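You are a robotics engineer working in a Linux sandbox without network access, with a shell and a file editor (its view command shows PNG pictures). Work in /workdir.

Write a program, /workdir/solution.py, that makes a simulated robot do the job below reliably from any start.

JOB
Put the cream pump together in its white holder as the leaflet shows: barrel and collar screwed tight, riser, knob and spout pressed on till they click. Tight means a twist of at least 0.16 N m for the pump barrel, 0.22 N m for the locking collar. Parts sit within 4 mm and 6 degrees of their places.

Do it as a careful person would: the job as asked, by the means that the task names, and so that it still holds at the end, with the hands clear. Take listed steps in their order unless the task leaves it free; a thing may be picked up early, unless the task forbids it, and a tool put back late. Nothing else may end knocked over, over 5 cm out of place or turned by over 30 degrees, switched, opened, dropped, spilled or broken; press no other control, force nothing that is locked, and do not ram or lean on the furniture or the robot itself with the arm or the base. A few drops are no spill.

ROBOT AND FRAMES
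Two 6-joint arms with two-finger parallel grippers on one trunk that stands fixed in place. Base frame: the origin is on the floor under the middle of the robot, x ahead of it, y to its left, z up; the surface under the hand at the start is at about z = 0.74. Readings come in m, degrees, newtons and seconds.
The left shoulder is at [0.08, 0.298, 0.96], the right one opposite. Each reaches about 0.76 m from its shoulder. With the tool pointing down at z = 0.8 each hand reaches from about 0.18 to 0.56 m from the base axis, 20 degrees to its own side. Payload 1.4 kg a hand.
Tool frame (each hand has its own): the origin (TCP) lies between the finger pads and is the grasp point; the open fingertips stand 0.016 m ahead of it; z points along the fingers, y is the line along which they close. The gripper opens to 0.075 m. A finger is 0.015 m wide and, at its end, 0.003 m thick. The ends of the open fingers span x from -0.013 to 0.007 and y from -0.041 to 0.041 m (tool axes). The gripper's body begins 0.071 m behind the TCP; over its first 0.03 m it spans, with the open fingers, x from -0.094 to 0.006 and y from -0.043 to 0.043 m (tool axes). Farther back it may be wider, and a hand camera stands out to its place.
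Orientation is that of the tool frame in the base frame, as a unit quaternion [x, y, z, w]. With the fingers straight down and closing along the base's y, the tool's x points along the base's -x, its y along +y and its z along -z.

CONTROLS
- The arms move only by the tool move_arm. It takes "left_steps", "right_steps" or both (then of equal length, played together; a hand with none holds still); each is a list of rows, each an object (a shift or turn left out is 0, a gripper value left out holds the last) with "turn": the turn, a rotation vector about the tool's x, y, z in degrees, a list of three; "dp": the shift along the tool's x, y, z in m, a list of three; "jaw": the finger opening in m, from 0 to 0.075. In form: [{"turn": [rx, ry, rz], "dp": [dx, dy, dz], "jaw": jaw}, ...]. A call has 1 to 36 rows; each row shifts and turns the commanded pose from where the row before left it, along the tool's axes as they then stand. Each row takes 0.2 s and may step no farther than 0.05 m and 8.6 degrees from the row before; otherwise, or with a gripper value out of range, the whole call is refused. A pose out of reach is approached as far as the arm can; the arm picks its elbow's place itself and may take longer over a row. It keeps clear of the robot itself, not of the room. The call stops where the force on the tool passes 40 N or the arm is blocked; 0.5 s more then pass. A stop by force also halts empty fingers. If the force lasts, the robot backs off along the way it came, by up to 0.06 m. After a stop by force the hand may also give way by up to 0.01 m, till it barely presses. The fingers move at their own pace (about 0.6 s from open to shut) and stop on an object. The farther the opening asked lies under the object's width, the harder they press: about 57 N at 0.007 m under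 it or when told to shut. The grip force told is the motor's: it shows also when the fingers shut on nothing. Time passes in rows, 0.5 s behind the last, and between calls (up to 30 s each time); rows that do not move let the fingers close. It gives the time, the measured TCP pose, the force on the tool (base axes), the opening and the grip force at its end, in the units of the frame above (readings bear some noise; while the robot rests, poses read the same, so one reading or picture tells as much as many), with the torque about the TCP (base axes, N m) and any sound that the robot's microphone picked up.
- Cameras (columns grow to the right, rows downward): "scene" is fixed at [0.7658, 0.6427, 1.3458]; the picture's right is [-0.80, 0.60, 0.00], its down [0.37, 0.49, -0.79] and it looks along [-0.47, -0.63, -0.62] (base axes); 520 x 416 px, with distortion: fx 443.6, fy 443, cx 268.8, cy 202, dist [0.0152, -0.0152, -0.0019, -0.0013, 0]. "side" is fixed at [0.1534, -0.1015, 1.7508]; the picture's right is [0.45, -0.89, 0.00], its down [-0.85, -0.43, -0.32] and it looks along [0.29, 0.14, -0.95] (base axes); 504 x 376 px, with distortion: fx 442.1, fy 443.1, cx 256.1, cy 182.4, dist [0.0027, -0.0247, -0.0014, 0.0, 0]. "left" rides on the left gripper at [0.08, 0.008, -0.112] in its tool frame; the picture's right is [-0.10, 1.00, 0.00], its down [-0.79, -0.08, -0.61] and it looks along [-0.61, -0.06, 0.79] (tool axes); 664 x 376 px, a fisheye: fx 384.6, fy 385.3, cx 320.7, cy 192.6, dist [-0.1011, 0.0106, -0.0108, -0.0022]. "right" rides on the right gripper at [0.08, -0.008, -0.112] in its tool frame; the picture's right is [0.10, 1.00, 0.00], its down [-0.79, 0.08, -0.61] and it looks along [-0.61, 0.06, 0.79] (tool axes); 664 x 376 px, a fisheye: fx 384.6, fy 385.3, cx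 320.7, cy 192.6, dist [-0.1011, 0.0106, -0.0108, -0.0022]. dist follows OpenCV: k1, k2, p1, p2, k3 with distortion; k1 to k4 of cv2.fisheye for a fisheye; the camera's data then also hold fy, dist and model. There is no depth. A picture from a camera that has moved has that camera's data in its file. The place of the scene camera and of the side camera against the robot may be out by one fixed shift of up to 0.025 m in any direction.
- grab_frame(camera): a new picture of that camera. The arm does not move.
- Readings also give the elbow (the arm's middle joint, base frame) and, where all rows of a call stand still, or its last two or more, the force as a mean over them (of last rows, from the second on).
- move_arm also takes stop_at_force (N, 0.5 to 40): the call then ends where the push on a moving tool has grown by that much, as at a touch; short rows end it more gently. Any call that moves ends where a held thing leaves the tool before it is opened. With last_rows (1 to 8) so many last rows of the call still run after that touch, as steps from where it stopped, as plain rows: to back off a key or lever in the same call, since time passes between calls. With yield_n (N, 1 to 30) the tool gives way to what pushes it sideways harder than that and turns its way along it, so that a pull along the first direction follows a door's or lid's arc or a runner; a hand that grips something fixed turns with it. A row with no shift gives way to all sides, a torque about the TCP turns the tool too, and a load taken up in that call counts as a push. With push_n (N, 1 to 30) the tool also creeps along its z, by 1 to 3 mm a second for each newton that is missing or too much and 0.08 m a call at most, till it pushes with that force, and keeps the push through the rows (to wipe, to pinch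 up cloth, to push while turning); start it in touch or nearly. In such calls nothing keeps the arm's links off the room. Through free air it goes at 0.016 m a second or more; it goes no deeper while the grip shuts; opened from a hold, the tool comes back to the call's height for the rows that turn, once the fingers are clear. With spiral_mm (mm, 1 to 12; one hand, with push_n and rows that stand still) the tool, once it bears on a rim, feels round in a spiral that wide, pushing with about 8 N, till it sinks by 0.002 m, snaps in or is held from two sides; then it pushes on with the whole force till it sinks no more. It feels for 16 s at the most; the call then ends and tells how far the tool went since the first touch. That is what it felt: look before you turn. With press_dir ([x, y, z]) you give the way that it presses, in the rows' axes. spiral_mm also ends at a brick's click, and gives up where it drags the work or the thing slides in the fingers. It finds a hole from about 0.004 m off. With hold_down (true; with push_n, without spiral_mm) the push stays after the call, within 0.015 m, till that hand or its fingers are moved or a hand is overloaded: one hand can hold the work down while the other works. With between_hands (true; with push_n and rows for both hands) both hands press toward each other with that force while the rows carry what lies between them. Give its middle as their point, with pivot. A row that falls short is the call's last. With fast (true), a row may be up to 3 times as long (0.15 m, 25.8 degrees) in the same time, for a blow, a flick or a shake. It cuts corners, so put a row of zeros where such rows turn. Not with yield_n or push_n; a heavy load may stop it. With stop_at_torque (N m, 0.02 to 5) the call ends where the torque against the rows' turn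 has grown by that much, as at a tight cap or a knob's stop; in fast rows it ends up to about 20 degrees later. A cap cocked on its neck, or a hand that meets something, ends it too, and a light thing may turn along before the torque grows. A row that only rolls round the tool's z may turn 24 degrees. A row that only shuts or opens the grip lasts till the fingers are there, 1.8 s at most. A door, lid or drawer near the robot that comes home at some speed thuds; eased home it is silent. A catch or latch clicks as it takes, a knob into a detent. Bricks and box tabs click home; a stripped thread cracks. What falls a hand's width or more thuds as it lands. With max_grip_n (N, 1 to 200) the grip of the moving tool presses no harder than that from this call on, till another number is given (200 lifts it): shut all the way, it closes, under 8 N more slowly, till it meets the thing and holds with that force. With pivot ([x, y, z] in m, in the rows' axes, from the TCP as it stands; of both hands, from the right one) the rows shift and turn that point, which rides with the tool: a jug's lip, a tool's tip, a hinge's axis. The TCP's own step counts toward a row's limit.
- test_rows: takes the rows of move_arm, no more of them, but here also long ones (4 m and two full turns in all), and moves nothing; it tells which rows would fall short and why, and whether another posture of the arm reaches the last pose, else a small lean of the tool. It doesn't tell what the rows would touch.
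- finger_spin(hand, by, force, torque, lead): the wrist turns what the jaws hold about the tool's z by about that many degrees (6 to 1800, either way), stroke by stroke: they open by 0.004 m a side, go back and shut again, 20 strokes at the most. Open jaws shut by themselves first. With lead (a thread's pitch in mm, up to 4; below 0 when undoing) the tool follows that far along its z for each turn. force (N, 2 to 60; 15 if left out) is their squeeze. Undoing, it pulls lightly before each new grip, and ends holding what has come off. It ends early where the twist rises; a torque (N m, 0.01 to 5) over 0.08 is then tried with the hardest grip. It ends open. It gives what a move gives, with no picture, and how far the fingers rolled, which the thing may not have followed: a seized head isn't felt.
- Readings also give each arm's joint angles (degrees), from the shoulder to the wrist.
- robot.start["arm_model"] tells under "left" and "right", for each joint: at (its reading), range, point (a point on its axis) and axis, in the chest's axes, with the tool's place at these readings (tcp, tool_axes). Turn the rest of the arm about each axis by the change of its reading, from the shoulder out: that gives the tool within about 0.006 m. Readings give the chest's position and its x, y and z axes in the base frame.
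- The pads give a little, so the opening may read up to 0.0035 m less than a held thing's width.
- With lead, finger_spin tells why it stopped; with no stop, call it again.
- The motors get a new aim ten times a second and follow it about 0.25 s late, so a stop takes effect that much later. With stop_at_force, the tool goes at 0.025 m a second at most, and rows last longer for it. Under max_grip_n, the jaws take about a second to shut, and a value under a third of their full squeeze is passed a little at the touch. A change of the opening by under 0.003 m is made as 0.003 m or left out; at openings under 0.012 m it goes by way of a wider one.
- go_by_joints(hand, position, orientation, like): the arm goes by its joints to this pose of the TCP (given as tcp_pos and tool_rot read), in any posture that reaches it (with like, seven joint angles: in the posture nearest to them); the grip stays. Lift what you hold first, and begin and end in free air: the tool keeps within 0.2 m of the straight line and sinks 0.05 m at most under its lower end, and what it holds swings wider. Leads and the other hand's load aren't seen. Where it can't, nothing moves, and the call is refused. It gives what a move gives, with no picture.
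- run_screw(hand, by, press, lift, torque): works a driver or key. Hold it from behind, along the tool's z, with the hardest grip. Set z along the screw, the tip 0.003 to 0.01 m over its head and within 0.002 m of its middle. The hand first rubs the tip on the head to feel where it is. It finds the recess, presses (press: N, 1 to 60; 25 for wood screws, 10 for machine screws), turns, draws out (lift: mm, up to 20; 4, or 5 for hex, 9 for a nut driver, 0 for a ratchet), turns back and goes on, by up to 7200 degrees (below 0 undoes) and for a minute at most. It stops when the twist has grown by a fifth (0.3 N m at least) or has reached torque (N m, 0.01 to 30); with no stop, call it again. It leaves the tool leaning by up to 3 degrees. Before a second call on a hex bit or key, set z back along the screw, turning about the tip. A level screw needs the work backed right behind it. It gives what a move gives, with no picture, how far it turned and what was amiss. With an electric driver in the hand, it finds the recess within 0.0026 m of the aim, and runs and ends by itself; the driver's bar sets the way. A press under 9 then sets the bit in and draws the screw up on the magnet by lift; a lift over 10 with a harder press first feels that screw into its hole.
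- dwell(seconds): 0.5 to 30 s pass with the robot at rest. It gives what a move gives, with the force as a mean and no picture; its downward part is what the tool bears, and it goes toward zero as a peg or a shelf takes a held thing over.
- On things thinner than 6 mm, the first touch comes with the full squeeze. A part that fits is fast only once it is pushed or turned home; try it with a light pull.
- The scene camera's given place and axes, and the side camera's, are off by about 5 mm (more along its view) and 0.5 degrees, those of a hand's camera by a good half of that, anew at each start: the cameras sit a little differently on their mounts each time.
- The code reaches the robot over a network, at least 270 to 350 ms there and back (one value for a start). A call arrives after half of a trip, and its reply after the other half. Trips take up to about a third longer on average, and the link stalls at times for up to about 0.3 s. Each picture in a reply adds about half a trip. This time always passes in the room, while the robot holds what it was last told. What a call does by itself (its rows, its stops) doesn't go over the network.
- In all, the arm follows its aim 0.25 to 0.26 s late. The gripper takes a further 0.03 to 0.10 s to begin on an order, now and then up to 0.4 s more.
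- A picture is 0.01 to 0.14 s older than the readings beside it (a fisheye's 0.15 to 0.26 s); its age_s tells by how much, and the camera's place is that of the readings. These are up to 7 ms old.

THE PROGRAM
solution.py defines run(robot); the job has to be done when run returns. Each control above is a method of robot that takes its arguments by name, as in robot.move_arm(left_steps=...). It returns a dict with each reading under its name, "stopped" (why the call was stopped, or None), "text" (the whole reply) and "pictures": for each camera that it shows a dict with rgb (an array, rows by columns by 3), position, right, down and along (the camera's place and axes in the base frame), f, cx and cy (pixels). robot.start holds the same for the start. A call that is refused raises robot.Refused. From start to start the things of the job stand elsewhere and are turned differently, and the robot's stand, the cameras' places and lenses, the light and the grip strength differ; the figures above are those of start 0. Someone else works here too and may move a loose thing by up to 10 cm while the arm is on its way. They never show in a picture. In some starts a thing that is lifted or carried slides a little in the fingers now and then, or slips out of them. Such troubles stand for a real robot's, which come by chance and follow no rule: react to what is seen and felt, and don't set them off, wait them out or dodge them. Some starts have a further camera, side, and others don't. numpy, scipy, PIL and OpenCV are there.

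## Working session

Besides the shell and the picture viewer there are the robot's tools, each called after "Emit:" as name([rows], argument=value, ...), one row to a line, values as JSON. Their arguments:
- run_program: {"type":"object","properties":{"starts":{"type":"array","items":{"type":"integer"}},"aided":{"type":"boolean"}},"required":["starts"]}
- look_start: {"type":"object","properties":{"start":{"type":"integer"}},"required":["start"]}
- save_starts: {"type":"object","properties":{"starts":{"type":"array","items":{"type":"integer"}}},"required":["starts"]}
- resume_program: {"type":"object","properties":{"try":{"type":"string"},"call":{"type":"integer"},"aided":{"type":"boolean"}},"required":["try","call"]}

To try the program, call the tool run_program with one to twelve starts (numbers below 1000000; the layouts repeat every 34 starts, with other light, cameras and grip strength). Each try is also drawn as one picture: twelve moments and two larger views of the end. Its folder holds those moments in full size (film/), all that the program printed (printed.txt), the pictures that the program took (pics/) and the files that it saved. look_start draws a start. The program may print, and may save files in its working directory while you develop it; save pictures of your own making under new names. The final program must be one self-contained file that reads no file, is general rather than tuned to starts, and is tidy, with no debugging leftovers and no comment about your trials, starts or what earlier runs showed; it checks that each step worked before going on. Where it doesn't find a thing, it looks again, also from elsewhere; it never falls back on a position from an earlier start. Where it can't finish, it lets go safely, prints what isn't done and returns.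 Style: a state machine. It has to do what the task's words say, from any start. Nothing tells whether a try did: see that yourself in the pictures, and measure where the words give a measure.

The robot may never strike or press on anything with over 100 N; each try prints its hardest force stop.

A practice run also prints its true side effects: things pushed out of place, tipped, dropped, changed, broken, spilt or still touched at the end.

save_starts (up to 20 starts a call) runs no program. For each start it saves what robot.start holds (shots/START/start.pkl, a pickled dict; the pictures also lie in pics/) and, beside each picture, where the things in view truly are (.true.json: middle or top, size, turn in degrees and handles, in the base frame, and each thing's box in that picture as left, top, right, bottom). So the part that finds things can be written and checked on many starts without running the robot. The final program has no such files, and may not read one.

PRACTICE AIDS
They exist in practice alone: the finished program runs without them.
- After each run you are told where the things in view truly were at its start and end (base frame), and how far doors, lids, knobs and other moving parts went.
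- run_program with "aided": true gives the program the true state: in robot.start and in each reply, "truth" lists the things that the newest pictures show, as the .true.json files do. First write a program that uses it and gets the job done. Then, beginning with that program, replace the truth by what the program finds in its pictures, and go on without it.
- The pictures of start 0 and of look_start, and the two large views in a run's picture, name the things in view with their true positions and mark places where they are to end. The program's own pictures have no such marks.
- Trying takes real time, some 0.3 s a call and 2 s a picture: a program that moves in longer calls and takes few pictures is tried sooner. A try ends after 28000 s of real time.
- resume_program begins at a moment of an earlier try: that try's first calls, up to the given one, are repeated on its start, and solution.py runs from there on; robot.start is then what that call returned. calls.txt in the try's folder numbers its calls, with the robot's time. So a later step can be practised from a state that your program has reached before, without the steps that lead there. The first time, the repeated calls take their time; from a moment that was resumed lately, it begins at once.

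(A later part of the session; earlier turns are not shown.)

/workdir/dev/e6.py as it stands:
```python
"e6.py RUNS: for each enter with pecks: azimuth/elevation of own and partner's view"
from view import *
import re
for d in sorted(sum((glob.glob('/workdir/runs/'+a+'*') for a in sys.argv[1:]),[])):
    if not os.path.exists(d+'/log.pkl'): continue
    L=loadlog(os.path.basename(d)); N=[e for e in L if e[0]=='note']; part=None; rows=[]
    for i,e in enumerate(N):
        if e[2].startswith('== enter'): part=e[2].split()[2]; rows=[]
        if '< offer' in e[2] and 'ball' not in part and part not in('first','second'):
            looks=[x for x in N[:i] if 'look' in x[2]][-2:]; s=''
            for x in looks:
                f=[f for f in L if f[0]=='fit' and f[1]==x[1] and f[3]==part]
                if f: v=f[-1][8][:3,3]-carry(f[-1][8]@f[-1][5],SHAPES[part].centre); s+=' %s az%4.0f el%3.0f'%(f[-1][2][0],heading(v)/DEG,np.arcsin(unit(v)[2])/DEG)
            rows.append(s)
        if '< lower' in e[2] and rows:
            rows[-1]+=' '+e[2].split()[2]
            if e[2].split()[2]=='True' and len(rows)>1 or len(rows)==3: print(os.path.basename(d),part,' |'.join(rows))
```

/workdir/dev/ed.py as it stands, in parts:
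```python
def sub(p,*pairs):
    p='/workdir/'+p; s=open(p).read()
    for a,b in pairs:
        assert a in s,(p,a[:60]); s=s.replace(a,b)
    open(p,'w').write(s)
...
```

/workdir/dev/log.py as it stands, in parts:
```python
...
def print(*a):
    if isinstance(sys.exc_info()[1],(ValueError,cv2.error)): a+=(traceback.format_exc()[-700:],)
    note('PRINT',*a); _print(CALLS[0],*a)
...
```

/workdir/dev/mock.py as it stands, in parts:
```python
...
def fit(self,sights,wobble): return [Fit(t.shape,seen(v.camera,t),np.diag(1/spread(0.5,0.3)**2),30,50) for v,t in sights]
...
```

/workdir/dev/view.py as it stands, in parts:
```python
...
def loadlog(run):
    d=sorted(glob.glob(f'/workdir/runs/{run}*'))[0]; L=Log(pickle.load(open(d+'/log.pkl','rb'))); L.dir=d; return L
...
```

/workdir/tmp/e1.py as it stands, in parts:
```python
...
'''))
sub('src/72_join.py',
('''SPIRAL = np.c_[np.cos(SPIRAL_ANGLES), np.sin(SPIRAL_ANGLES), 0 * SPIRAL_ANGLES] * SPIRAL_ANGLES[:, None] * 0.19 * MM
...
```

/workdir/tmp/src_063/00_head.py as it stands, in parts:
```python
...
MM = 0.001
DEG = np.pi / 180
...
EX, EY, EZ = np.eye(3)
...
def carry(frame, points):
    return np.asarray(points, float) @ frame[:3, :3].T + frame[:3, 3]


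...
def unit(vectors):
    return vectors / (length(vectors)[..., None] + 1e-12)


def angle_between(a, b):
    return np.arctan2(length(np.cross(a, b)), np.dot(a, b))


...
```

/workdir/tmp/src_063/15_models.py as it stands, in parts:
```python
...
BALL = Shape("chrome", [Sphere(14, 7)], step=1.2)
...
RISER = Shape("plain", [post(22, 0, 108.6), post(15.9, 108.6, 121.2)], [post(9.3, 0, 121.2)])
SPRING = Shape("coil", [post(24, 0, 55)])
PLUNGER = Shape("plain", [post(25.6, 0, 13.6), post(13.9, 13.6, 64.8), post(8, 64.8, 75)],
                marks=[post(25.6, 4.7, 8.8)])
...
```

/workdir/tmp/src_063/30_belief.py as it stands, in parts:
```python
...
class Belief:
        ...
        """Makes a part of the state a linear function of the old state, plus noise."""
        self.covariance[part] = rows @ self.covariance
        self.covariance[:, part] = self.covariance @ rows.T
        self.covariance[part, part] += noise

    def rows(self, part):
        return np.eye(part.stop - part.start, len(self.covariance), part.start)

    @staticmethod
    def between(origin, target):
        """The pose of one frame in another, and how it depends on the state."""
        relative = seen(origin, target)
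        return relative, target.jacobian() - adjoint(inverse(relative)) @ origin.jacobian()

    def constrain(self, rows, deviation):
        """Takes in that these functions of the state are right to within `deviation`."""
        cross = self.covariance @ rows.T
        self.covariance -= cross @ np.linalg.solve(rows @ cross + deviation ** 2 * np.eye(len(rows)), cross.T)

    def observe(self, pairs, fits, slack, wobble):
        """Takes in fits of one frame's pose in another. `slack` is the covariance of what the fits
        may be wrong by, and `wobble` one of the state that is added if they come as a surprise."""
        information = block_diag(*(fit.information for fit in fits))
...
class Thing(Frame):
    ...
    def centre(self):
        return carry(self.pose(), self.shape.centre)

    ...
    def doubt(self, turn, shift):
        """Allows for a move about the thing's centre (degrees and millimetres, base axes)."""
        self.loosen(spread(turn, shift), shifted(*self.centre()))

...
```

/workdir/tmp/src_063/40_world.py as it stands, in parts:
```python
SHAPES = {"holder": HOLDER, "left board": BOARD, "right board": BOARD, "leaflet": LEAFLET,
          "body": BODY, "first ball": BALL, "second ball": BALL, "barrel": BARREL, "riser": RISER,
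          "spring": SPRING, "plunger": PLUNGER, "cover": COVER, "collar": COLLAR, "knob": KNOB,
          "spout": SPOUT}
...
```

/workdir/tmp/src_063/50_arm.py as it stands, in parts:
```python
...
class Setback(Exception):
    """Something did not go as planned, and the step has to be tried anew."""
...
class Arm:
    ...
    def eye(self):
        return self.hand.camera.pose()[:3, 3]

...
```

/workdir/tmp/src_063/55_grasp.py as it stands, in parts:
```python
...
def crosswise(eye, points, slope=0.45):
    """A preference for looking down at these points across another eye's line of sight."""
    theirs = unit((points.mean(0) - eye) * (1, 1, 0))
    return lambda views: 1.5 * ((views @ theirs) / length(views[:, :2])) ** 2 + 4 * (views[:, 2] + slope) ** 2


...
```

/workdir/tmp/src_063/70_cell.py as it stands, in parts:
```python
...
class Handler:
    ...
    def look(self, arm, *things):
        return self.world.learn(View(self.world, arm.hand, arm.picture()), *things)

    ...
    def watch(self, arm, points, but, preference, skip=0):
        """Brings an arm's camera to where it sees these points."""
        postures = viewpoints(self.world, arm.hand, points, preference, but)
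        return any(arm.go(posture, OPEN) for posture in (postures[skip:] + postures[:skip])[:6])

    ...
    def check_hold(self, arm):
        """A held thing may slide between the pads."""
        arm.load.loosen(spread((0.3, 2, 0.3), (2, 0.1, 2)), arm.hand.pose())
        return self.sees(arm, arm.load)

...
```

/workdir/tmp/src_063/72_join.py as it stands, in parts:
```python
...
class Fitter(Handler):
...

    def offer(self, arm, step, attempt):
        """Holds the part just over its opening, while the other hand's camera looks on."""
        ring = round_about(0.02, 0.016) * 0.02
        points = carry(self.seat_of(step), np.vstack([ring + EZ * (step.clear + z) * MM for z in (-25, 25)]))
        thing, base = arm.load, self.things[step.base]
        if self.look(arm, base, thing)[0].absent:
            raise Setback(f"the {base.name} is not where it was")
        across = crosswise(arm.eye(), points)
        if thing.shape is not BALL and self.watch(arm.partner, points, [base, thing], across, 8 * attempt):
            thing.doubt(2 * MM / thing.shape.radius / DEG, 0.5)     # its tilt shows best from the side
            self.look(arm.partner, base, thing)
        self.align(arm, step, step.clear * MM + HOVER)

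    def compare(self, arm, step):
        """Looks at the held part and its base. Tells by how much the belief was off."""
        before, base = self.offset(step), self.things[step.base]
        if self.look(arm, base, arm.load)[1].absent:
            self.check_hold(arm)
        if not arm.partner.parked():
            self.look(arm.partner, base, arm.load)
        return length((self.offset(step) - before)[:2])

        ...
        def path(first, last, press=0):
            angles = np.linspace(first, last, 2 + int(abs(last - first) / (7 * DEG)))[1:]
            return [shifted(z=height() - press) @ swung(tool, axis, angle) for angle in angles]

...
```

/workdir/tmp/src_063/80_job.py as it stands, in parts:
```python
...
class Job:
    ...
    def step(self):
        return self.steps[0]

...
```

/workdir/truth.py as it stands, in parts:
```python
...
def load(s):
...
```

```bash
cd /workdir/dev && sed -i "s/part=None; rows/part='first'; rows/" e6.py && python e6.py 051 052 055 059 062 063
```

```text
062_start177 spout  r az-156 el 44 l az 114 el 32 False | r az-157 el 44 l az 100 el 17 True
062_start180 body  r az-164 el 57 l az 105 el 15 False | r az-164 el 57 l az 105 el 16 True
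062_start182 body  l az 163 el 32 r az-106 el  7 False | l az 162 el 37 r az-120 el 31 True
063_start188 spring  l az 132 el-14 r az-135 el 14 False | l az 131 el-10 r az-120 el 30 True
063_start188 cover  r az -85 el 37 l az 180 el  9 False | r az -85 el 37 l az 150 el 19 True
063_start194 spring  l az-131 el 75 r az -61 el 15 False | l az-126 el 70 r az -59 el 45 False | l az-126 el 67 r az -90 el 45 False
063_start194 plunger  r az 157 el 66 l az 106 el  9 False | r az 157 el 66 l az 106 el 11 False | r az 157 el 65 l az  75 el 12 True
```

```bash
cd /workdir/dev && cat > e7.py <<'EOF'
from view import *
from collections import defaultdict
S=defaultdict(list)
for d in sorted(sum((glob.glob('/workdir/runs/'+a+'*') for a in sys.argv[1:]),[])):
    if not os.path.exists(d+'/log.pkl'): continue
    L=loadlog(os.path.basename(d)); N=[e for e in L if e[0]=='note']; part='first'; cur=None
    F=defaultdict(list)
    for f in L:
        if f[0]=='fit': F[f[1],f[3]].append(f)
    for i,e in enumerate(N):
        if e[2].startswith('== enter'): part=e[2].split()[2]; cur=None; c0=e[1]; fresh=True
        if '< offer' in e[2] and part not in('first','second') and fresh:
            x=[x for x in N[:i] if 'look' in x[2]][-2]; f=F[x[1],part]; fresh=False
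            if f: v=f[-1][8][:3,3]-carry(f[-1][8]@f[-1][5],SHAPES[part].centre); cur=[np.arcsin(unit(v)[2])/DEG,0,0,os.path.basename(d)]; S[part].append(cur); c1=e[1]
        if cur and ('> peck' in e[2] or '> feel' in e[2]): cur[1]+=1
        if cur and e[2].startswith('== ') and not e[2].startswith('== enter'): cur[2]=e[1]-c1; cur=None
for p,R in S.items():
    el,pk,calls=(np.array([r[k] for r in R]) for k in range(3))
    print(p.ljust(8),*['el%d..%d n=%d peck=%d long=%d |'%(a,b,m.sum(),(pk[m]>0).sum(),(calls[m]>55).sum()) for a,b in ((-90,20),(20,45),(45,60),(60,90)) for m in [(el>=a)&(el<b)] if m.any()])
EOF
python e7.py 051 052 055 059 062 063
```

```text
body     el-90..20 n=2 peck=1 long=0 | el20..45 n=14 peck=2 long=0 | el45..60 n=10 peck=2 long=0 | el60..90 n=4 peck=2 long=0 |
barrel   el-90..20 n=22 peck=0 long=0 | el20..45 n=6 peck=0 long=0 | el45..60 n=3 peck=0 long=0 |
riser    el20..45 n=15 peck=4 long=0 | el45..60 n=13 peck=0 long=0 | el60..90 n=1 peck=1 long=0 |
spring   el-90..20 n=5 peck=2 long=1 | el20..45 n=19 peck=2 long=0 | el45..60 n=3 peck=0 long=0 | el60..90 n=3 peck=2 long=1 |
plunger  el-90..20 n=4 peck=0 long=0 | el20..45 n=22 peck=0 long=0 | el45..60 n=1 peck=0 long=0 | el60..90 n=2 peck=1 long=1 |
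cover    el20..45 n=11 peck=10 long=2 | el45..60 n=8 peck=5 long=1 | el60..90 n=10 peck=8 long=2 |
collar   el-90..20 n=8 peck=4 long=0 | el20..45 n=17 peck=4 long=0 | el45..60 n=4 peck=0 long=0 |
knob     el-90..20 n=11 peck=2 long=0 | el20..45 n=12 peck=0 long=0 | el60..90 n=6 peck=0 long=0 |
spout    el20..45 n=23 peck=11 long=1 | el45..60 n=5 peck=2 long=0 |
```

```bash
cd /workdir/dev && grep -n "def angle_between" -A3 ../src/00_head.py && python - <<'EOF'
from ed import sub
sub('src/72_join.py',('''        thing, base = arm.load, self.things[step.base]
        if self.look(arm, base, thing)[0].absent:
            raise Setback(f"the {base.name} is not where it was")
        across = crosswise(arm.eye(), points)
        if thing.shape is not BALL and self.watch(arm.partner, points, [base, thing], across, 8 * attempt):
            thing.doubt(2 * MM / thing.shape.radius / DEG, 0.5)     # its tilt shows best from the side
            self.look(arm.partner, base, thing)
''','''        thing, base = arm.load, self.things[step.base]

        def watch_across(eye):
            return self.watch(arm.partner, points, [base, thing], crosswise(eye, points), 8 * attempt)

        if self.look(arm, base, thing)[0].absent:
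            raise Setback(f"the {base.name} is not where it was")
        if thing.shape is not BALL and watch_across(arm.eye()):
            thing.doubt(2 * MM / thing.shape.radius / DEG, 0.5)     # its tilt shows best from the side
            self.look(arm.partner, base, thing)
            from_above = angle_between(arm.eye() - thing.centre(), EZ) < 30 * DEG
            if from_above and watch_across(arm.partner.eye()):
                self.look(arm.partner, base, thing)
'''))
EOF
cat > x27.py <<'EOF'
# stop after the cover
_adv=Job.advance
def adv(self):
    last=self.step.part=='cover'; r=_adv(self)
    if last: self.steps=[]; return self.finish
    return r
Job.advance=adv
EOF
cd /workdir; awk 'length>110' src/*.py; ./build.sh dev/log.py && cd dev && python mock.py 032_start34 | tail -2; cd /workdir; dev/r.sh 063_start194 402 insert dev/x27.py
```

```text
80:def angle_between(a, b):
81-    return np.arctan2(length(np.cross(a, b)), np.dot(a, b))
82-
83-
2993 solution.py
The pump is together.
032_start34 478 40s 
3001 solution.py
```

Emit:
resume_program(try="063_start194", call=402)

```text
start 194: the program ran to its end; ended at 2208 s after 852 calls; force stops 0; side effects: none; picture: runs/064_start194/film.png
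truly, at the start (base frame, m): valve body middle [0.317, 0.395, 0.766], turned 112.0 degrees; valve ball middle [0.367, 0.197, 0.755], turned 85.0 degrees; valve ball middle [0.296, 0.282, 0.755], turned -93.0 degrees; return spring middle [0.508, 0.393, 0.752], turned -46.0 degrees; pump plunger middle [0.408, 0.084, 0.76], turned -20.0 degrees; cover plate middle [0.301, -0.417, 0.746], turned -27.0 degrees; pump barrel middle [0.431, 0.217, 0.768], turned 63.0 degrees; riser tube middle [0.338, -0.216, 0.808], turned -93.0 degrees; locking collar middle [0.236, 0.014, 0.75], turned -30.0 degrees; pump knob middle [0.45, -0.157, 0.752], turned -61.0 degrees; pump spout middle [0.334, -0.291, 0.779], turned -93.0 degrees; drying board middle [0.378, 0.251, 0.752], turned -92.0 degrees; drying board middle [0.288, -0.214, 0.76], turned -93.0 degrees; red plug middle [0.284, 0.558, 0.747], turned -90.0 degrees; green plug middle [0.2, 0.558, 0.747], turned -90.0 degrees; yellow plug middle [0.326, 0.628, 0.747], turned -90.0 degrees
truly, at the end (base frame, m): valve body middle [0.388, 0.001, 0.768], turned -90.0 degrees; valve ball middle [0.387, 0.03, 0.769], turned -51.0 degrees; valve ball middle [0.387, -0.034, 0.763], turned -16.0 degrees; return spring middle [0.388, 0.031, 0.805], turned 116.0 degrees; pump plunger middle [0.387, 0.03, 0.87], turned 3.0 degrees; cover plate middle [0.388, 0.001, 0.849], turned -90.0 degrees; pump barrel middle [0.387, 0.03, 0.819], turned 172.0 degrees; riser tube middle [0.388, -0.034, 0.835], turned -78.0 degrees; locking collar middle [0.236, 0.014, 0.75], turned -30.0 degrees; pump knob middle [0.45, -0.157, 0.752], turned -61.0 degrees; pump spout middle [0.334, -0.291, 0.779], turned -93.0 degrees; green plug middle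 [0.2, 0.558, 0.747], turned -90.0 degrees; red plug middle [0.284, 0.558, 0.747], turned -90.0 degrees; blue plug middle [0.242, 0.628, 0.747], turned -90.0 degrees; yellow plug middle [0.326, 0.628, 0.747], turned -90.0 degrees; yellow price ticket middle [0.35, -0.729, 0.77], turned -90.0 degrees
607 Setback: the spring does not go in.
882 Setback: the spring does not go in.
1005 The spring is in place.
1157 The plunger is in place.
1252 The cover is in place.
1254 The pump is together.
```

```bash
cd /workdir/dev && n(){ awk -v a=$2 -v b=$3 '$1>=a && $1<=b' ../runs/$1/notes.txt | grep -v "^[0-9]*      " | cut -c1-140; echo; }; n 064_start194 402 475; n 064_start194 607 1160 | grep "plan\|lower\|PRINT"; python e6.py 064
```

```text
402 == insert spring t=733 cpu=1 mem=117
404     look l spring 0.75/18 [-95.3  97.  -47.9 -37.4   0.9  36.4]
404 == enter spring t=741 cpu=1 mem=154
405     look l barrel 0.48/30 spring 0.77/18 [   2.2   -3.5 -149.3    1.6   -5.3  116.5]
406   < watch right True
407     look r barrel 0.68/60 spring 0.71/14 [   1.     1.3 -149.4    1.2   -3.3  121.6]
408   < watch right True
409     look r barrel 0.55/36 spring 0.53/16 [  -3.3   -0.5 -149.3   -0.3   -4.7  121.7]
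411     look l barrel 0.58/41 spring 0.64/26 [   2.6   -1.2 -149.3    1.5   -2.1  108.2]
412     look r barrel 0.48/29 spring 0.39/12 [   2.6   -1.2 -149.3    1.5   -2.2  108.1]
416     look l barrel 0.58/35 spring 0.72/23 [   1.9   -4.5 -149.3    1.9   -2.9  106.5]
417     look r barrel 0.48/29 spring 0.39/11 [   1.9   -4.5 -149.3    1.9   -2.9  106.4]
420     look l barrel 0.43/40 spring 0.64/15 [  -0.    -0.1 -149.    -1.5    0.5  109.8]
421     look r barrel 0.54/32 spring 0.35/13 [  -0.    -0.  -149.    -1.4    0.5  109.8]
423   < align None [-0.1 -0.2 -0.  -0.1 -0.4 98.7] strain [ 0.1 -0.  -0.1] F [-1.  6.  0.] gap 22.4
423   < offer None [-0.1 -0.2 -0.  -0.1 -0.4 98.7] strain [ 0.1 -0.  -0.1] F [-1.  6.  0.] gap 22.4
426   > peck [-1.7 -0.5 -0.   0.7 -3.1 89.1] strain [1.1 1.2 5.5] F [-2.  6.  5.] gap 22.4
428     look l barrel 0.44/38 spring 0.71/18 [  -0.5   -0.3 -149.2   -0.    -1.2  102.3]
429     look r barrel 0.49/29 spring 0.48/9 [  -0.6   -0.4 -149.2    0.1   -1.5  103.1]
433     look l barrel 0.47/36 spring 0.71/20 [   0.7   -0.8 -149.2   -0.2   -1.6  101.1]
434     look r barrel 0.47/29 spring 0.54/9 [   0.7   -0.8 -149.2   -0.2   -1.7  101.5]
437     look l barrel 0.44/39 spring 0.67/20 [   1.5   -4.3 -149.2    1.7   -2.9  103.7]
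438     look r barrel 0.48/28 spring 0.46/9 [   1.5   -4.6 -149.2    1.6   -2.6  102.7]
442     look l barrel 0.44/41 spring 0.78/16 [   0.1    0.1 -148.6   -1.9    0.5  103.2]
443     look r barrel 0.46/30 spring 0.41/8 [   0.1    0.1 -148.6   -1.9    0.5  103.2]
444   < align None [-0.2  0.3 -0.  -0.2 -0.4 93.4] strain [0.1 0.  0.1] F [0. 5. 1.] gap 22.4
468   < peck False [-0.8 -0.3  0.  -0.3  1.4 87.9] strain [-0.4 -2.1  4.3] F [-1.  6.  2.] gap 22.4
468   < lower False [-0.8 -0.3  0.  -0.3  1.4 87.9] strain [-0.4 -2.1  4.3] F [-1.  6.  2.] gap 22.4
471     look l spring 0.79/15 [-89.9  92.7 -54.3 -38.6   1.7  30. ]
472     look l barrel 0.48/42 spring 0.79/15 [  -1.3    2.2 -149.1    2.1    0.6  113.2]
473   < watch right True
474     look r barrel 0.56/47 spring 0.53/17 [  -1.2    2.2 -149.1    2.9    0.9  114.6]
475   < watch right True

607 PRINT Setback: the spring does not go in.
661 == plan spring t=1201 cpu=32 mem=283
661   plan spring [519. 393. 754.] t89 y-52 | left cost 2.6 at [ 0.  0. 45.] tilt 39>50 seat
729   < lower False [-0.9 -0.5  0.  -1.8 -1.3 91.5] strain [0.6 0.4 5.3] F [ 0. -0.  1.] gap 22.4
793   < lower False [-1.7  0.2  0.   1.5  1.3 88.3] strain [ 0.3 -1.1  3.8] F [-2.  0.  4.] gap 22.4
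879   < lower False [-1.3 -0.7  0.   1.7 -0.7 87.9] strain [-0.1 -1.4  3.9] F [-2.  2.  4.] gap 22.4
882 PRINT Setback: the spring does not go in.
935 == plan spring t=1690 cpu=81 mem=295
935   plan spring [523. 395. 752.] t90 y127 | left cost 6.2 at [ 0.  0. 45.] tilt 10>10 ('to', array([338., 327., 760.]), np.float64(0.0))
961 == plan spring t=1758 cpu=94 mem=307
961   plan spring [338. 301. 756.] t91 y-1 | left cost 3.6 at [ 0.  0. 45.] tilt 31>60 seat
1000   < lower True [ 0.4  0.1 -0.   1.1  0.3 62.4] strain [0.8 0.2 0.4] F [-1.  1.  2.] gap 22.5
1005 PRINT The spring is in place.
1005 == plan plunger t=1827 cpu=101 mem=307
1005   plan plunger [283.  81. 750.] t97 y-0 | right cost 3.9 at [ 0.  0. 53.] tilt 37>60 seat
1078   < lower False [-0.8  0.2  0.  -2.1 -2.6 35.5] strain [ 6.8 -0.2  6.7] F [ 0. -1.  4.] gap 12.3
1153   < lower True [-1.  -0.2  0.   0.8 -2.7  1. ] strain [ 1.5 -0.1  3.9] F [-4.  3.  4.] gap 12.5
1157 PRINT The plunger is in place.
1157 == plan cover t=2044 cpu=118 mem=307
1157   plan cover [ 297. -424.  747.] t0 y-27 | right cost 5.8 at [3. 0. 8.] tilt 0>0 ('to', array([ 490., -313.,  740.]), np.float64(1.0))
064_start194 spring  l az-140 el 70 r az-105 el 15 False | l az-131 el 69 r az -76 el 15 False | l az-124 el 74 r az -45 el 15 False
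064_start194 spring  l az  76 el 71 r az-119 el 10 False | l az  77 el 70 r az-120 el 13 False | l az  77 el 69 r az-167 el 41 False
064_start194 plunger  r az 159 el 65 l az  44 el 42 False | r az 157 el 66 l az  60 el  2 True
```

```bash
cd /workdir/dev && python view.py 064_start194 405,407,409,416,420,420p,421,442 spring 0.09
```

```text
(no output)
```

View /workdir/tmp/a.png

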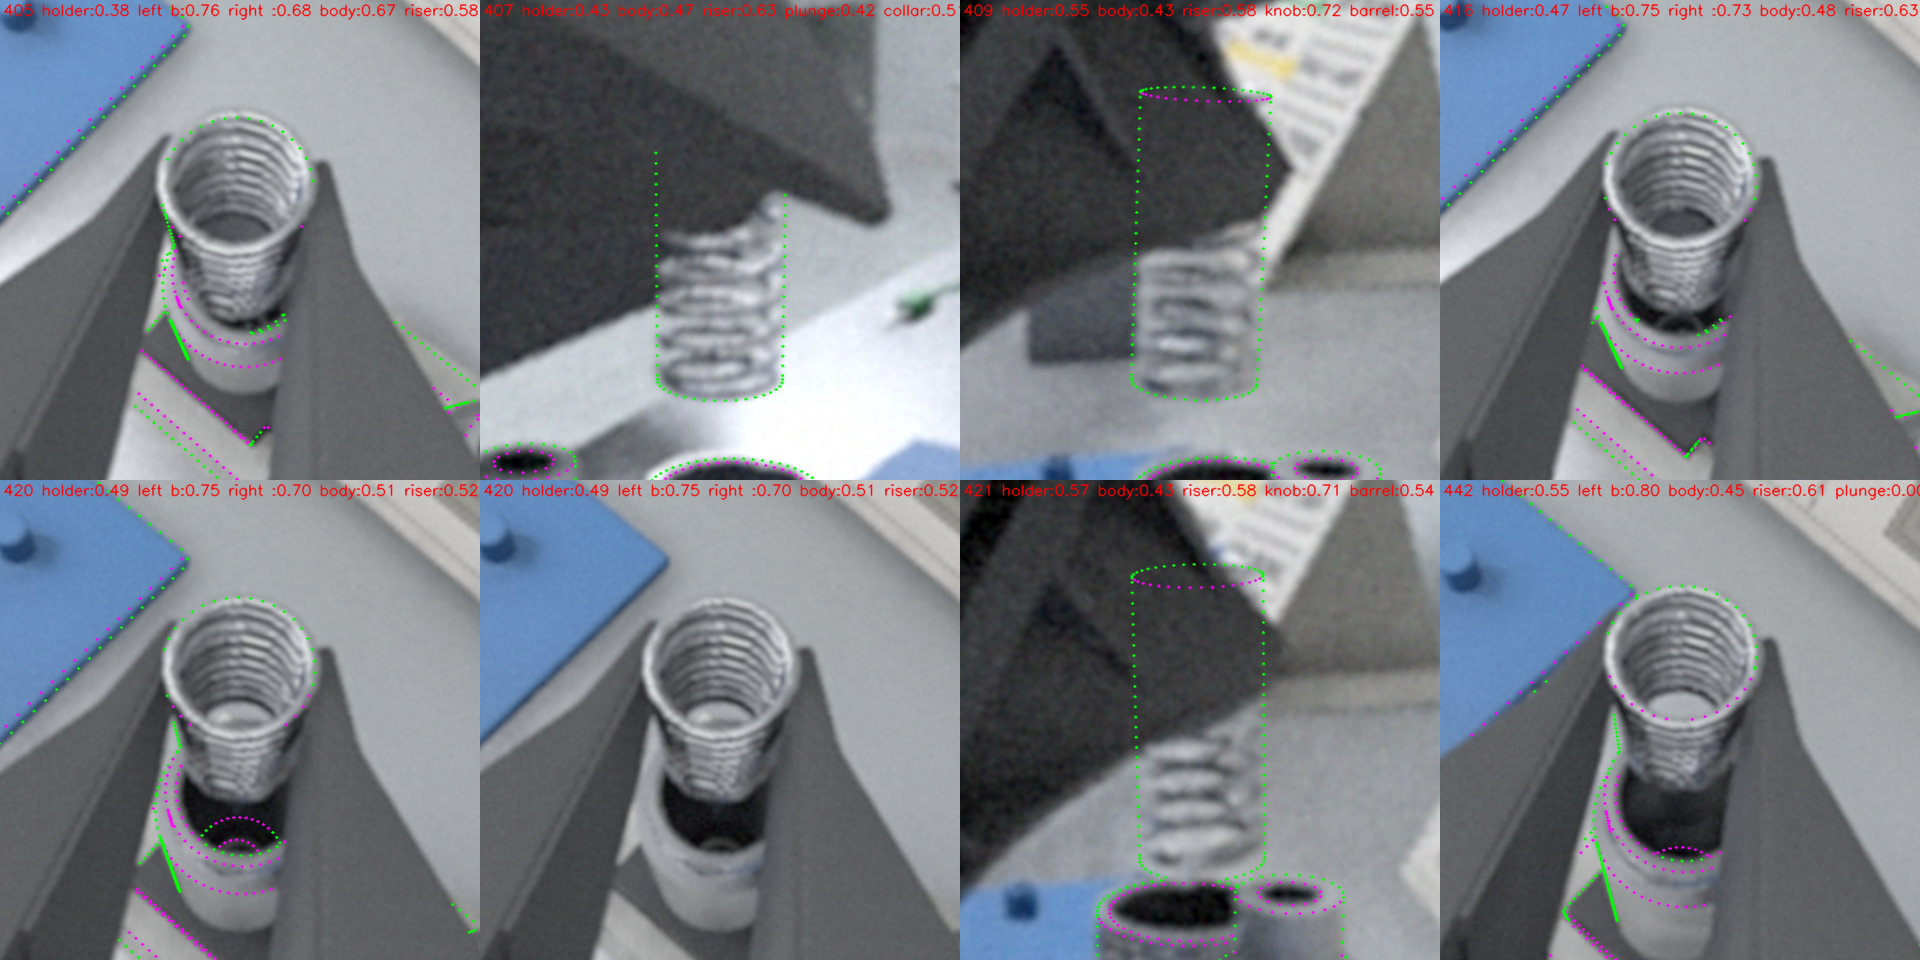

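```bash
cd /workdir/dev && n(){ awk -v a=$2 -v b=$3 '$1>=a && $1<=b' ../runs/$1/notes.txt | grep -v "^[0-9]*      " | cut -c1-140; echo; }; n 063_start194 738 803 | grep -v watch; python view.py 063_start194 742,743,745,755,756,756p,776,777 plunger 0.11
```

```text
738   < grip strain [ 0.1  0.7 -0. ] F [2. 1. 3.] gap 12.7 off [-0.4 -0.  -0.   0.  -0.1  0.9]
740     look r plunger 0.56/47 [-90.9  91.2 -52.3 -44.6   0.3  37.5]
740 == insert plunger t=1330 cpu=206 mem=352
742     look r plunger 0.67/51 [-90.3  89.9 -52.5 -45.2  -0.4  36.2]
742 == enter plunger t=1338 cpu=207 mem=352
743     look r barrel 0.52/16 plunger 0.67/51 [  2.7   1.3 165.1  -4.8  -7.1 120.4]
745     look l barrel 0.54/97 plunger 0.59/56 [ -0.4  -1.1 164.9  -1.6  -5.9 120.8]
748     look r barrel 0.51/19 plunger 0.69/51 [  2.3   1.3 165.1  -3.8  -1.6 109.3]
749     look l barrel 0.56/85 plunger 0.59/62 [  1.4   0.5 165.1  -3.2  -1.9 110.6]
751     look r barrel 0.52/19 plunger 0.65/51 [  1.9   1.2 165.   -3.5  -0.2 107.7]
752     look l barrel 0.54/84 plunger 0.64/63 [  0.    0.2 164.7   0.6   1.4 106.2]
756     look r barrel 0.48/20 plunger 0.66/51 [  1.4   1.3 164.9  -4.5  -0.6 107.1]
757     look l barrel 0.56/84 plunger 0.66/66 [ -0.7   0.2 164.6  -0.3   1.5 106.2]
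758   < align None [-0.   0.2 -0.   0.1 -0.4 44.7] strain [0.2 0.  0.2] F [ 1.  2. -3.] gap 12.3
758   < offer None [-0.   0.2 -0.   0.1 -0.4 44.7] strain [0.2 0.  0.2] F [ 1.  2. -3.] gap 12.3
762   > peck [-0.5 -0.1  0.  -0.6 -1.8 35. ] strain [ 0.9 -1.2  5.8] F [-2. -3.  4.] gap 12.3
764     look r barrel 0.57/18 plunger 0.67/51 [  1.9   0.7 164.9  -3.7  -0.5 106.8]
765     look l barrel 0.54/83 plunger 0.64/64 [ -0.1  -0.3 164.7  -0.1   0.5 106.2]
766     look r barrel 0.57/19 plunger 0.67/50 [  1.7   0.7 164.8  -3.8  -0.7 107. ]
767     look l barrel 0.54/84 plunger 0.62/65 [  1.5   0.6 164.8  -3.5  -0.5 107. ]
771     look r barrel 0.56/19 plunger 0.68/50 [  0.7   0.7 164.9  -4.1   0.1 107. ]
772     look l barrel 0.57/84 plunger 0.66/66 [ -1.1  -0.6 164.8  -0.6   1.1 106.6]
775     look r barrel 0.59/19 plunger 0.68/50 [  1.4   0.7 165.1  -4.2  -0.5 106.6]
776     look l barrel 0.56/84 plunger 0.66/66 [ -0.7  -0.6 164.9  -0.4   0.7 105.6]
779   < align None [-0.1 -0.1  0.   0.5 -0.1 41.7] strain [0.  0.2 0.1] F [ 0.  1. -0.] gap 12.3
803   < peck False [-0.6 -0.7 -0.  -0.8 -0.7 35.2] strain [-2.5  0.8  5.4] F [-2.  1.  4.] gap 12.7
803   < lower False [-0.6 -0.7 -0.  -0.8 -0.7 35.2] strain [-2.5  0.8  5.4] F [-2.  1.  4.] gap 12.7
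```

View /workdir/tmp/a.png

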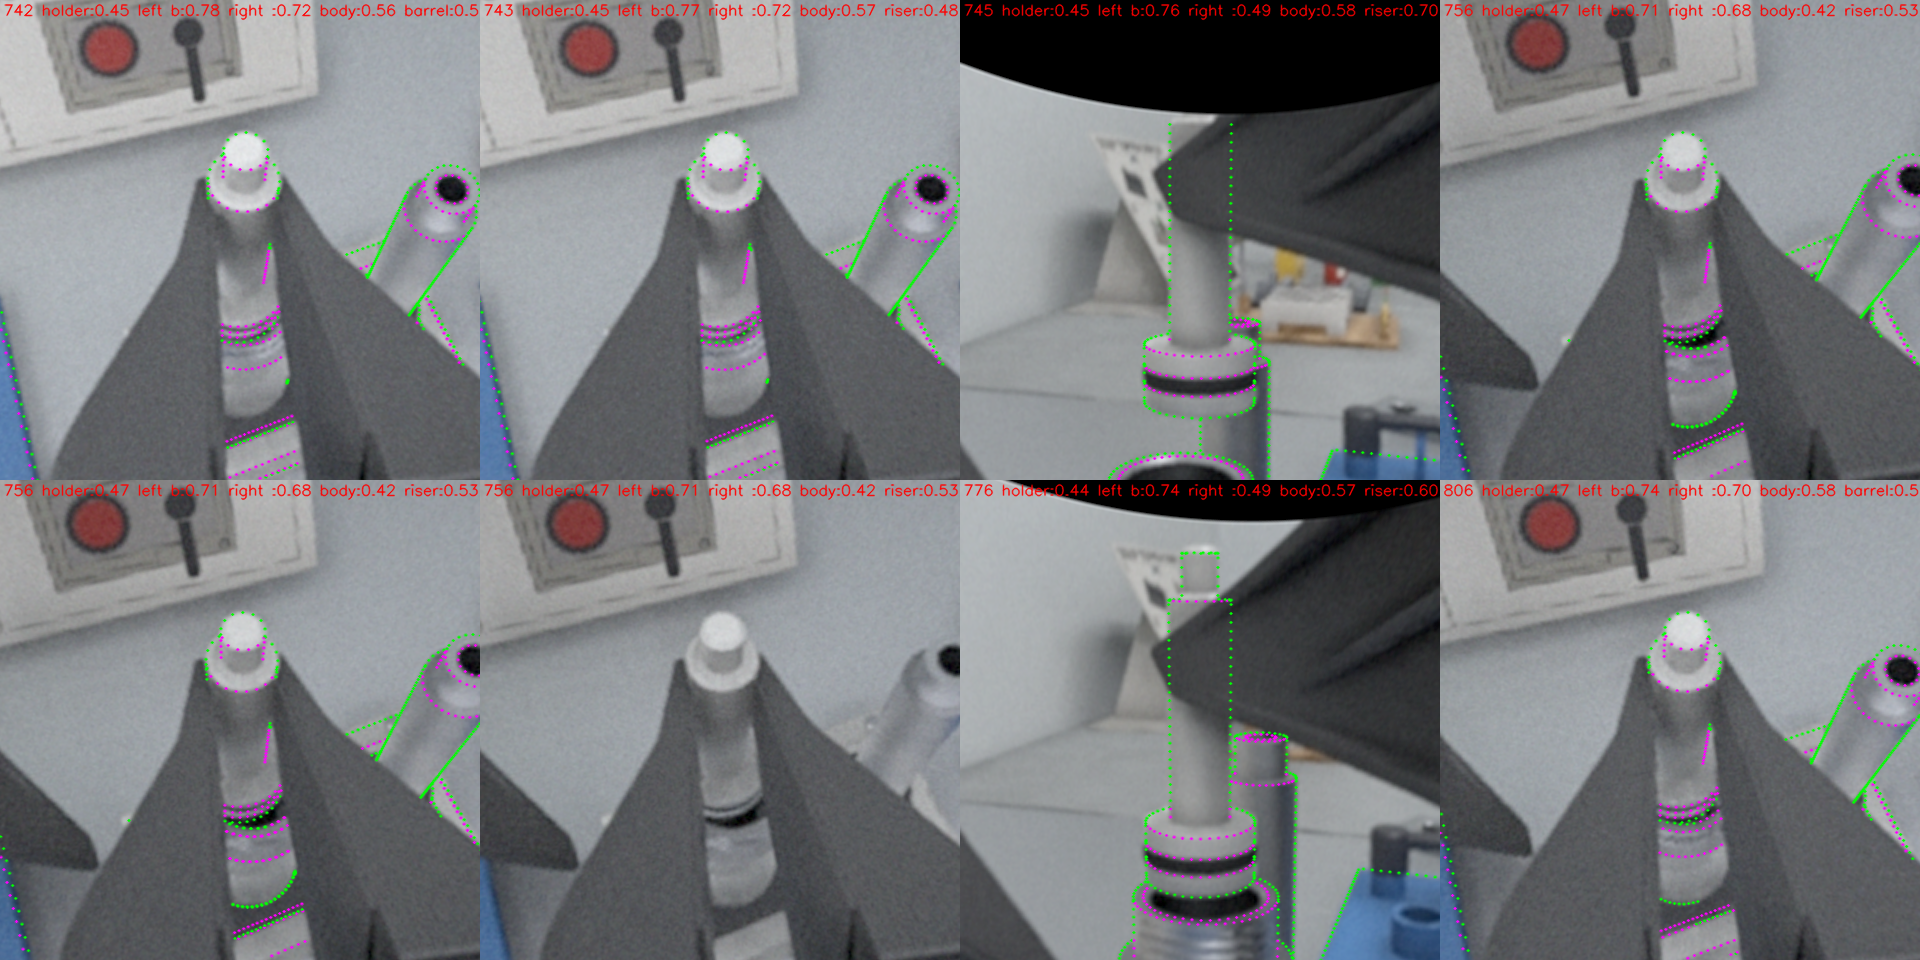

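```bash
cd /workdir/dev && python - <<'EOF'
from ed import sub
sub('src/72_join.py',('''        if self.look(arm, base, thing)[0].absent:
            raise Setback(f"the {base.name} is not where it was")
''','''        if self.look(arm, base, *self.legible(arm))[0].absent:
            raise Setback(f"the {base.name} is not where it was")
'''),
('''            from_above = angle_between(arm.eye() - thing.centre(), EZ) < 30 * DEG
            if from_above and watch_across(arm.partner.eye()):
''','''            if not self.legible(arm) and watch_across(arm.partner.eye()):
'''),
('''        if self.look(arm, base, arm.load)[1].absent:
            self.check_hold(arm)
''','''        if any(fit.absent for fit in self.look(arm, base, *self.legible(arm))[1:]):
            self.check_hold(arm)
'''),
('''    def offer(self, arm, step, attempt):''','''    @staticmethod
    def legible(arm):
        """The held part, unless it is a tall one that the hand's camera sees end on, which misleads."""
        end_on = angle_between(arm.eye() - arm.load.centre(), EZ) < 30 * DEG
        return [] if end_on and arm.load.shape in (RISER, SPRING, PLUNGER) else [arm.load]

    def offer(self, arm, step, attempt):'''))
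EOF
cd /workdir; awk 'length>110' src/*.py; ./build.sh dev/log.py && cd dev && python mock.py 032_start34 | tail -2; cd /workdir; sed -i "s/=='cover'/=='plunger'/" dev/x27.py; dev/r.sh 063_start194 402 insert dev/x27.py
```

```text
2998 solution.py
The pump is together.
032_start34 478 41s 
3006 solution.py
```

Emit:
resume_program(try="063_start194", call=402)

```text
start 194: the program ran to its end; ended at 1126 s after 242 calls; force stops 0; side effects: none; picture: runs/065_start194/film.png
truly, at the start (base frame, m): valve body middle [0.317, 0.395, 0.766], turned 112.0 degrees; valve ball middle [0.367, 0.197, 0.755], turned 85.0 degrees; valve ball middle [0.296, 0.282, 0.755], turned -93.0 degrees; return spring middle [0.508, 0.393, 0.752], turned -46.0 degrees; pump plunger middle [0.408, 0.084, 0.76], turned -20.0 degrees; cover plate middle [0.301, -0.417, 0.746], turned -27.0 degrees; pump barrel middle [0.431, 0.217, 0.768], turned 63.0 degrees; riser tube middle [0.338, -0.216, 0.808], turned -93.0 degrees; locking collar middle [0.236, 0.014, 0.75], turned -30.0 degrees; pump knob middle [0.45, -0.157, 0.752], turned -61.0 degrees; pump spout middle [0.334, -0.291, 0.779], turned -93.0 degrees; drying board middle [0.378, 0.251, 0.752], turned -92.0 degrees; drying board middle [0.288, -0.214, 0.76], turned -93.0 degrees; red plug middle [0.284, 0.558, 0.747], turned -90.0 degrees; green plug middle [0.2, 0.558, 0.747], turned -90.0 degrees; yellow plug middle [0.326, 0.628, 0.747], turned -90.0 degrees
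truly, at the end (base frame, m): valve body middle [0.389, 0.002, 0.768], turned -90.0 degrees; pump plunger middle [0.389, 0.031, 0.87], turned -3.0 degrees; cover plate middle [0.301, -0.417, 0.746], turned -27.0 degrees; pump barrel middle [0.389, 0.031, 0.819], turned 172.0 degrees; riser tube middle [0.389, -0.033, 0.835], turned -78.0 degrees; locking collar middle [0.236, 0.014, 0.75], turned -30.0 degrees; pump knob middle [0.45, -0.157, 0.752], turned -61.0 degrees; pump spout middle [0.334, -0.291, 0.779], turned -93.0 degrees; green plug middle [0.2, 0.558, 0.747], turned -90.0 degrees; red plug middle [0.284, 0.558, 0.747], turned -90.0 degrees; blue plug middle [0.242, 0.628, 0.747], turned -90.0 degrees; yellow plug middle [0.326, 0.628, 0.747], turned -90.0 degrees; yellow price ticket middle [0.35, -0.729, 0.77], turned -90.0 degrees; drying board middle [0.288, -0.214, 0.76], turned -93.0 degrees; drying board middle [0.378, 0.251, 0.752], turned -92.0 degrees; lane divider middle [0.448, -0.729, 0.769], turned -90.0 degrees
459 The spring is in place.
643 The plunger is in place.
644 The pump is together.
```

```bash
cd /workdir/dev && n(){ awk -v a=$2 -v b=$3 '$1>=a && $1<=b' ../runs/$1/notes.txt | grep -v "^[0-9]*      " | cut -c1-140; echo; }; n 065_start194 402 645 | grep -v "watch\|look [lr] barrel [0-9./]* barrel" | head -90; python e6.py 065
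```

```text
402 == insert spring t=733 cpu=1 mem=117
404     look l spring 0.84/19 [-95.1  97.8 -48.5 -37.8   1.6  37.5]
404 == enter spring t=741 cpu=1 mem=154
407     look r barrel 0.68/60 spring 0.68/14 [   1.8    0.5 -149.4    1.3   -3.2  121.4]
409     look r barrel 0.55/36 spring 0.48/16 [   0.2   -0.1 -149.4    0.7   -3.7  121.5]
414     look r barrel 0.43/34 spring 0.45/11 [  -0.3   -0.6 -149.7    0.8   -1.2  106.7]
419     look r barrel 0.51/31 spring 0.41/12 [  -0.3    0.1 -149.6   -0.9   -0.3  108.7]
422     look r barrel 0.48/31 spring 0.43/12 [  -0.2    0.2 -149.6   -0.7   -0.3  108.9]
425   < align None [-0.2 -0.  -0.   0.5 -1.1 99.2] strain [0.2 0.4 0. ] F [ 1. -4. -1.] gap 22.4
425   < offer None [-0.2 -0.  -0.   0.5 -1.1 99.2] strain [0.2 0.4 0. ] F [ 1. -4. -1.] gap 22.4
428   > peck [-1.  -0.1  0.   1.  -2.9 90.1] strain [0.9 1.4 5.3] F [-1.  0.  4.] gap 22.4
431     look r barrel 0.47/34 spring 0.43/9 [  -1.8    0.7 -149.5   -2.1    0.4  104.5]
436     look r barrel 0.45/32 spring 0.38/10 [   0.    -0.2 -149.6   -0.1   -0.7  105.2]
441     look r barrel 0.46/33 spring 0.59/10 [   0.1   -0.2 -149.6   -1.1   -1.3  104.3]
444     look r barrel 0.47/29 spring 0.37/11 [   0.4   -0.4 -149.5    0.7   -0.8  105.5]
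446   < align None [ 0.2 -0.1  0.  -0.3  0.2 94.9] strain [ 0.1 -0.1  0.1] F [-2.  5.  0.] gap 22.4
447   < peck True [ 0.2 -0.3 -0.   0.2  0.4 86.2] strain [-0.2 -0.2  1.3] F [-0.  4.  2.] gap 22.4
452   < lower True [ 0.2 -0.4  0.   0.1  0.5 63.3] strain [-0.4 -0.4  1.3] F [1. 1. 2.] gap 22.4
452 == fasten spring t=802 cpu=6 mem=182
452 == check spring t=802 cpu=6 mem=182
459   < measure True [ 0.  0. -0.  0. -0. -0.] strain [-0.4  0.1  0.1] F [-1.  0.  2.] gap 74.7
459 == advance spring t=822 cpu=8 mem=209
459 PRINT The spring is in place.
459 == plan plunger t=822 cpu=8 mem=209
459   plan plunger [282.  82. 751.] t97 y-1 | right cost 3.8 at [ 0.  0. 53.] tilt 37>60 seat
459 == fetch plunger t=822 cpu=12 mem=217
462     look r plunger 0.59/85 plunger [283.  82. 751.] t96 y-0
464     look r plunger 0.59/87 plunger [283.  82. 751.] t96 y-0
466     look r plunger 0.57/88 plunger [283.  82. 751.] t96 y-0
468   < grip strain [0.2 0.7 0.1] F [2. 1. 5.] gap 12.9 off [-0.1  0.   0.1 -0.   0.1  0.6]
470     look r plunger 0.56/48 [-90.8  91.  -52.3 -45.3   0.2  37.7]
470 == insert plunger t=848 cpu=14 mem=217
472     look r plunger 0.66/50 [-90.9  90.8 -52.  -45.3  -0.1  37.6]
472 == enter plunger t=856 cpu=15 mem=217
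475     look l barrel 0.53/98 plunger 0.62/54 [ -1.8  -1.5 164.9   1.9  -1.7 124. ]
477     look l barrel 0.56/62 plunger 0.64/68 [ -0.7   1.8 165.1  -0.3  -3.6 123.1]
482     look l barrel 0.55/55 plunger 0.67/71 [ -0.1  -0.2 165.3  -2.1   0.1 109.4]
486     look l barrel 0.54/56 plunger 0.67/71 [ -0.1  -0.1 165.3  -2.4   0.4 108.8]
490     look l barrel 0.55/56 plunger 0.68/71 [ -0.1  -0.1 165.4  -1.7   0.8 109. ]
491   < align None [-0.2  0.2  0.   0.1 -0.  44.3] strain [-0.   0.1  0. ] F [ 0.  1. -2.] gap 12.7
491   < offer None [-0.2  0.2  0.   0.1 -0.  44.3] strain [-0.   0.1  0. ] F [ 0.  1. -2.] gap 12.7
494   > peck [-0.5  0.   0.  -0.4 -0.6 34. ] strain [ 0.1 -0.6  4.4] F [-1. -0.  3.] gap 12.7
497     look l barrel 0.53/56 plunger 0.64/70 [ -0.7  -0.4 165.3  -1.2   1.1 102.7]
501     look l barrel 0.53/56 plunger 0.61/70 [ -0.    0.  165.2  -1.6   0.3 102.2]
504     look l barrel 0.52/56 plunger 0.62/70 [  0.1   0.1 165.2  -1.3   0.2 102.5]
509     look l barrel 0.52/56 plunger 0.63/70 [  0.6   0.3 165.6  -1.4   0.2 103.1]
512   < align None [ 0.1 -0.1  0.   1.2  0.3 37.1] strain [ 0.1  0.5 -0.3] F [-1. -3.  2.] gap 12.7
536   < peck False [-0.6  0.5  0.   0.1  2.5 34.9] strain [ 1.2 -1.7  5.7] F [ 0. -4.  2.] gap 12.7
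536   < lower False [-0.6  0.5  0.   0.1  2.5 34.9] strain [ 1.2 -1.7  5.7] F [ 0. -4.  2.] gap 12.7
539     look r plunger 0.67/50 [-91.   91.  -52.5 -44.7  -0.2  36.9]
542     look l barrel 0.53/84 plunger 0.55/59 [ -2.3  -4.6 163.4   0.3   0.5 116.2]
544     look l barrel 0.47/64 plunger 0.67/71 [  0.2   0.1 163.7  -2.3  -1.7 116.2]
548     look l barrel 0.50/63 plunger 0.67/70 [  0.1   0.2 163.8  -1.5   0.3 110.7]
553     look l barrel 0.49/63 plunger 0.67/70 [ -0.1   0.3 163.7  -1.2   0.8 108.3]
558     look l barrel 0.49/63 plunger 0.67/70 [ -0.2   0.4 163.7  -1.    0.5 108.3]
559   < align None [ 0.1  0.3 -0.  -0.3  0.4 43.3] strain [-0.1  0.  -0.3] F [ 0.  1. -1.] gap 12.7
559   < offer None [ 0.1  0.3 -0.  -0.3  0.4 43.3] strain [-0.1  0.  -0.3] F [ 0.  1. -1.] gap 12.7
562   > peck [-0.7 -0.3 -0.  -1.5 -1.5 32.8] strain [ 0.3 -2.2  4.8] F [-1. -0.  4.] gap 12.7
565     look l barrel 0.47/63 plunger 0.67/69 [ -0.   -0.7 163.8   0.4   0.8 102.2]
570     look l barrel 0.49/63 plunger 0.64/69 [  0.5   0.1 164.   -1.4   0.4 101.9]
575     look l barrel 0.49/63 plunger 0.63/69 [ -0.2   0.6 164.   -0.9  -0.  101.2]
578     look l barrel 0.47/63 plunger 0.62/69 [  0.1   0.5 164.   -1.6   0.1 101.2]
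579   < align None [ 0.2 -0.   0.  -0.3  0.1 36.6] strain [ 0.  -0.1 -0.3] F [0. 1. 0.] gap 12.7
603   < peck False [-1.3  0.   0.  -0.7  1.7 33.8] strain [-0.6 -3.7  5.8] F [ 0. -2.  4.] gap 12.6
603   < lower False [-1.3  0.   0.  -0.7  1.7 33.8] strain [-0.6 -3.7  5.8] F [ 0. -2.  4.] gap 12.6
606     look r plunger 0.66/50 [-90.4  89.6 -53.1 -45.9  -0.5  36. ]
609     look l barrel 0.53/75 plunger 0.58/68 [ -1.5  -7.2 163.2   3.1  -0.7 114.2]
611     look l barrel 0.56/55 plunger 0.65/70 [  1.3  -4.  163.4   0.6  -2.  114.1]
616     look l barrel 0.52/55 plunger 0.62/68 [  0.2   0.  163.6  -1.2  -0.4 111.6]
620     look l barrel 0.53/55 plunger 0.62/67 [  0.2   0.1 163.3  -1.6   0.4 107. ]
623     look l barrel 0.52/55 plunger 0.62/67 [  0.4   0.  163.2  -1.4   0.4 107.2]
625   < align None [ 0.   0.3 -0.  -0.3 -0.3 44.2] strain [ 0.1 -0.  -0. ] F [-0.  3.  0.] gap 12.6
625   < offer None [ 0.   0.3 -0.  -0.3 -0.3 44.2] strain [ 0.1 -0.  -0. ] F [-0.  3.  0.] gap 12.6
635   < lower True [-0.1  0.8  0.  -2.  -0.6 -1.1] strain [-0.4 -1.1  2.8] F [-2. -1.  4.] gap 12.6
635 == fasten plunger t=1100 cpu=31 mem=217
635 == check plunger t=1100 cpu=31 mem=217
639     look l barrel 0.65/58 plunger 0.43/27 [ 0.3 -1.1  0.   0.7  0.4 63.7]
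643     look r barrel 0.49/101 plunger 0.51/46 [ 0.3  0.1  0.   0.   0.4 64.7]
643   < measure True [ 0.3  0.1 -0.   0.   0.4 -0.1] strain [0.6 1.5 0.9] F [-0.  0.  3.] gap 75.0
643 == advance plunger t=1117 cpu=33 mem=217
643 PRINT The plunger is in place.
643 == finish  t=1117 cpu=33 mem=217
644 PRINT The pump is together.

065_start194 plunger  l az  45 el 41 False | l az  29 el 41 False | l az  16 el 60 True
```

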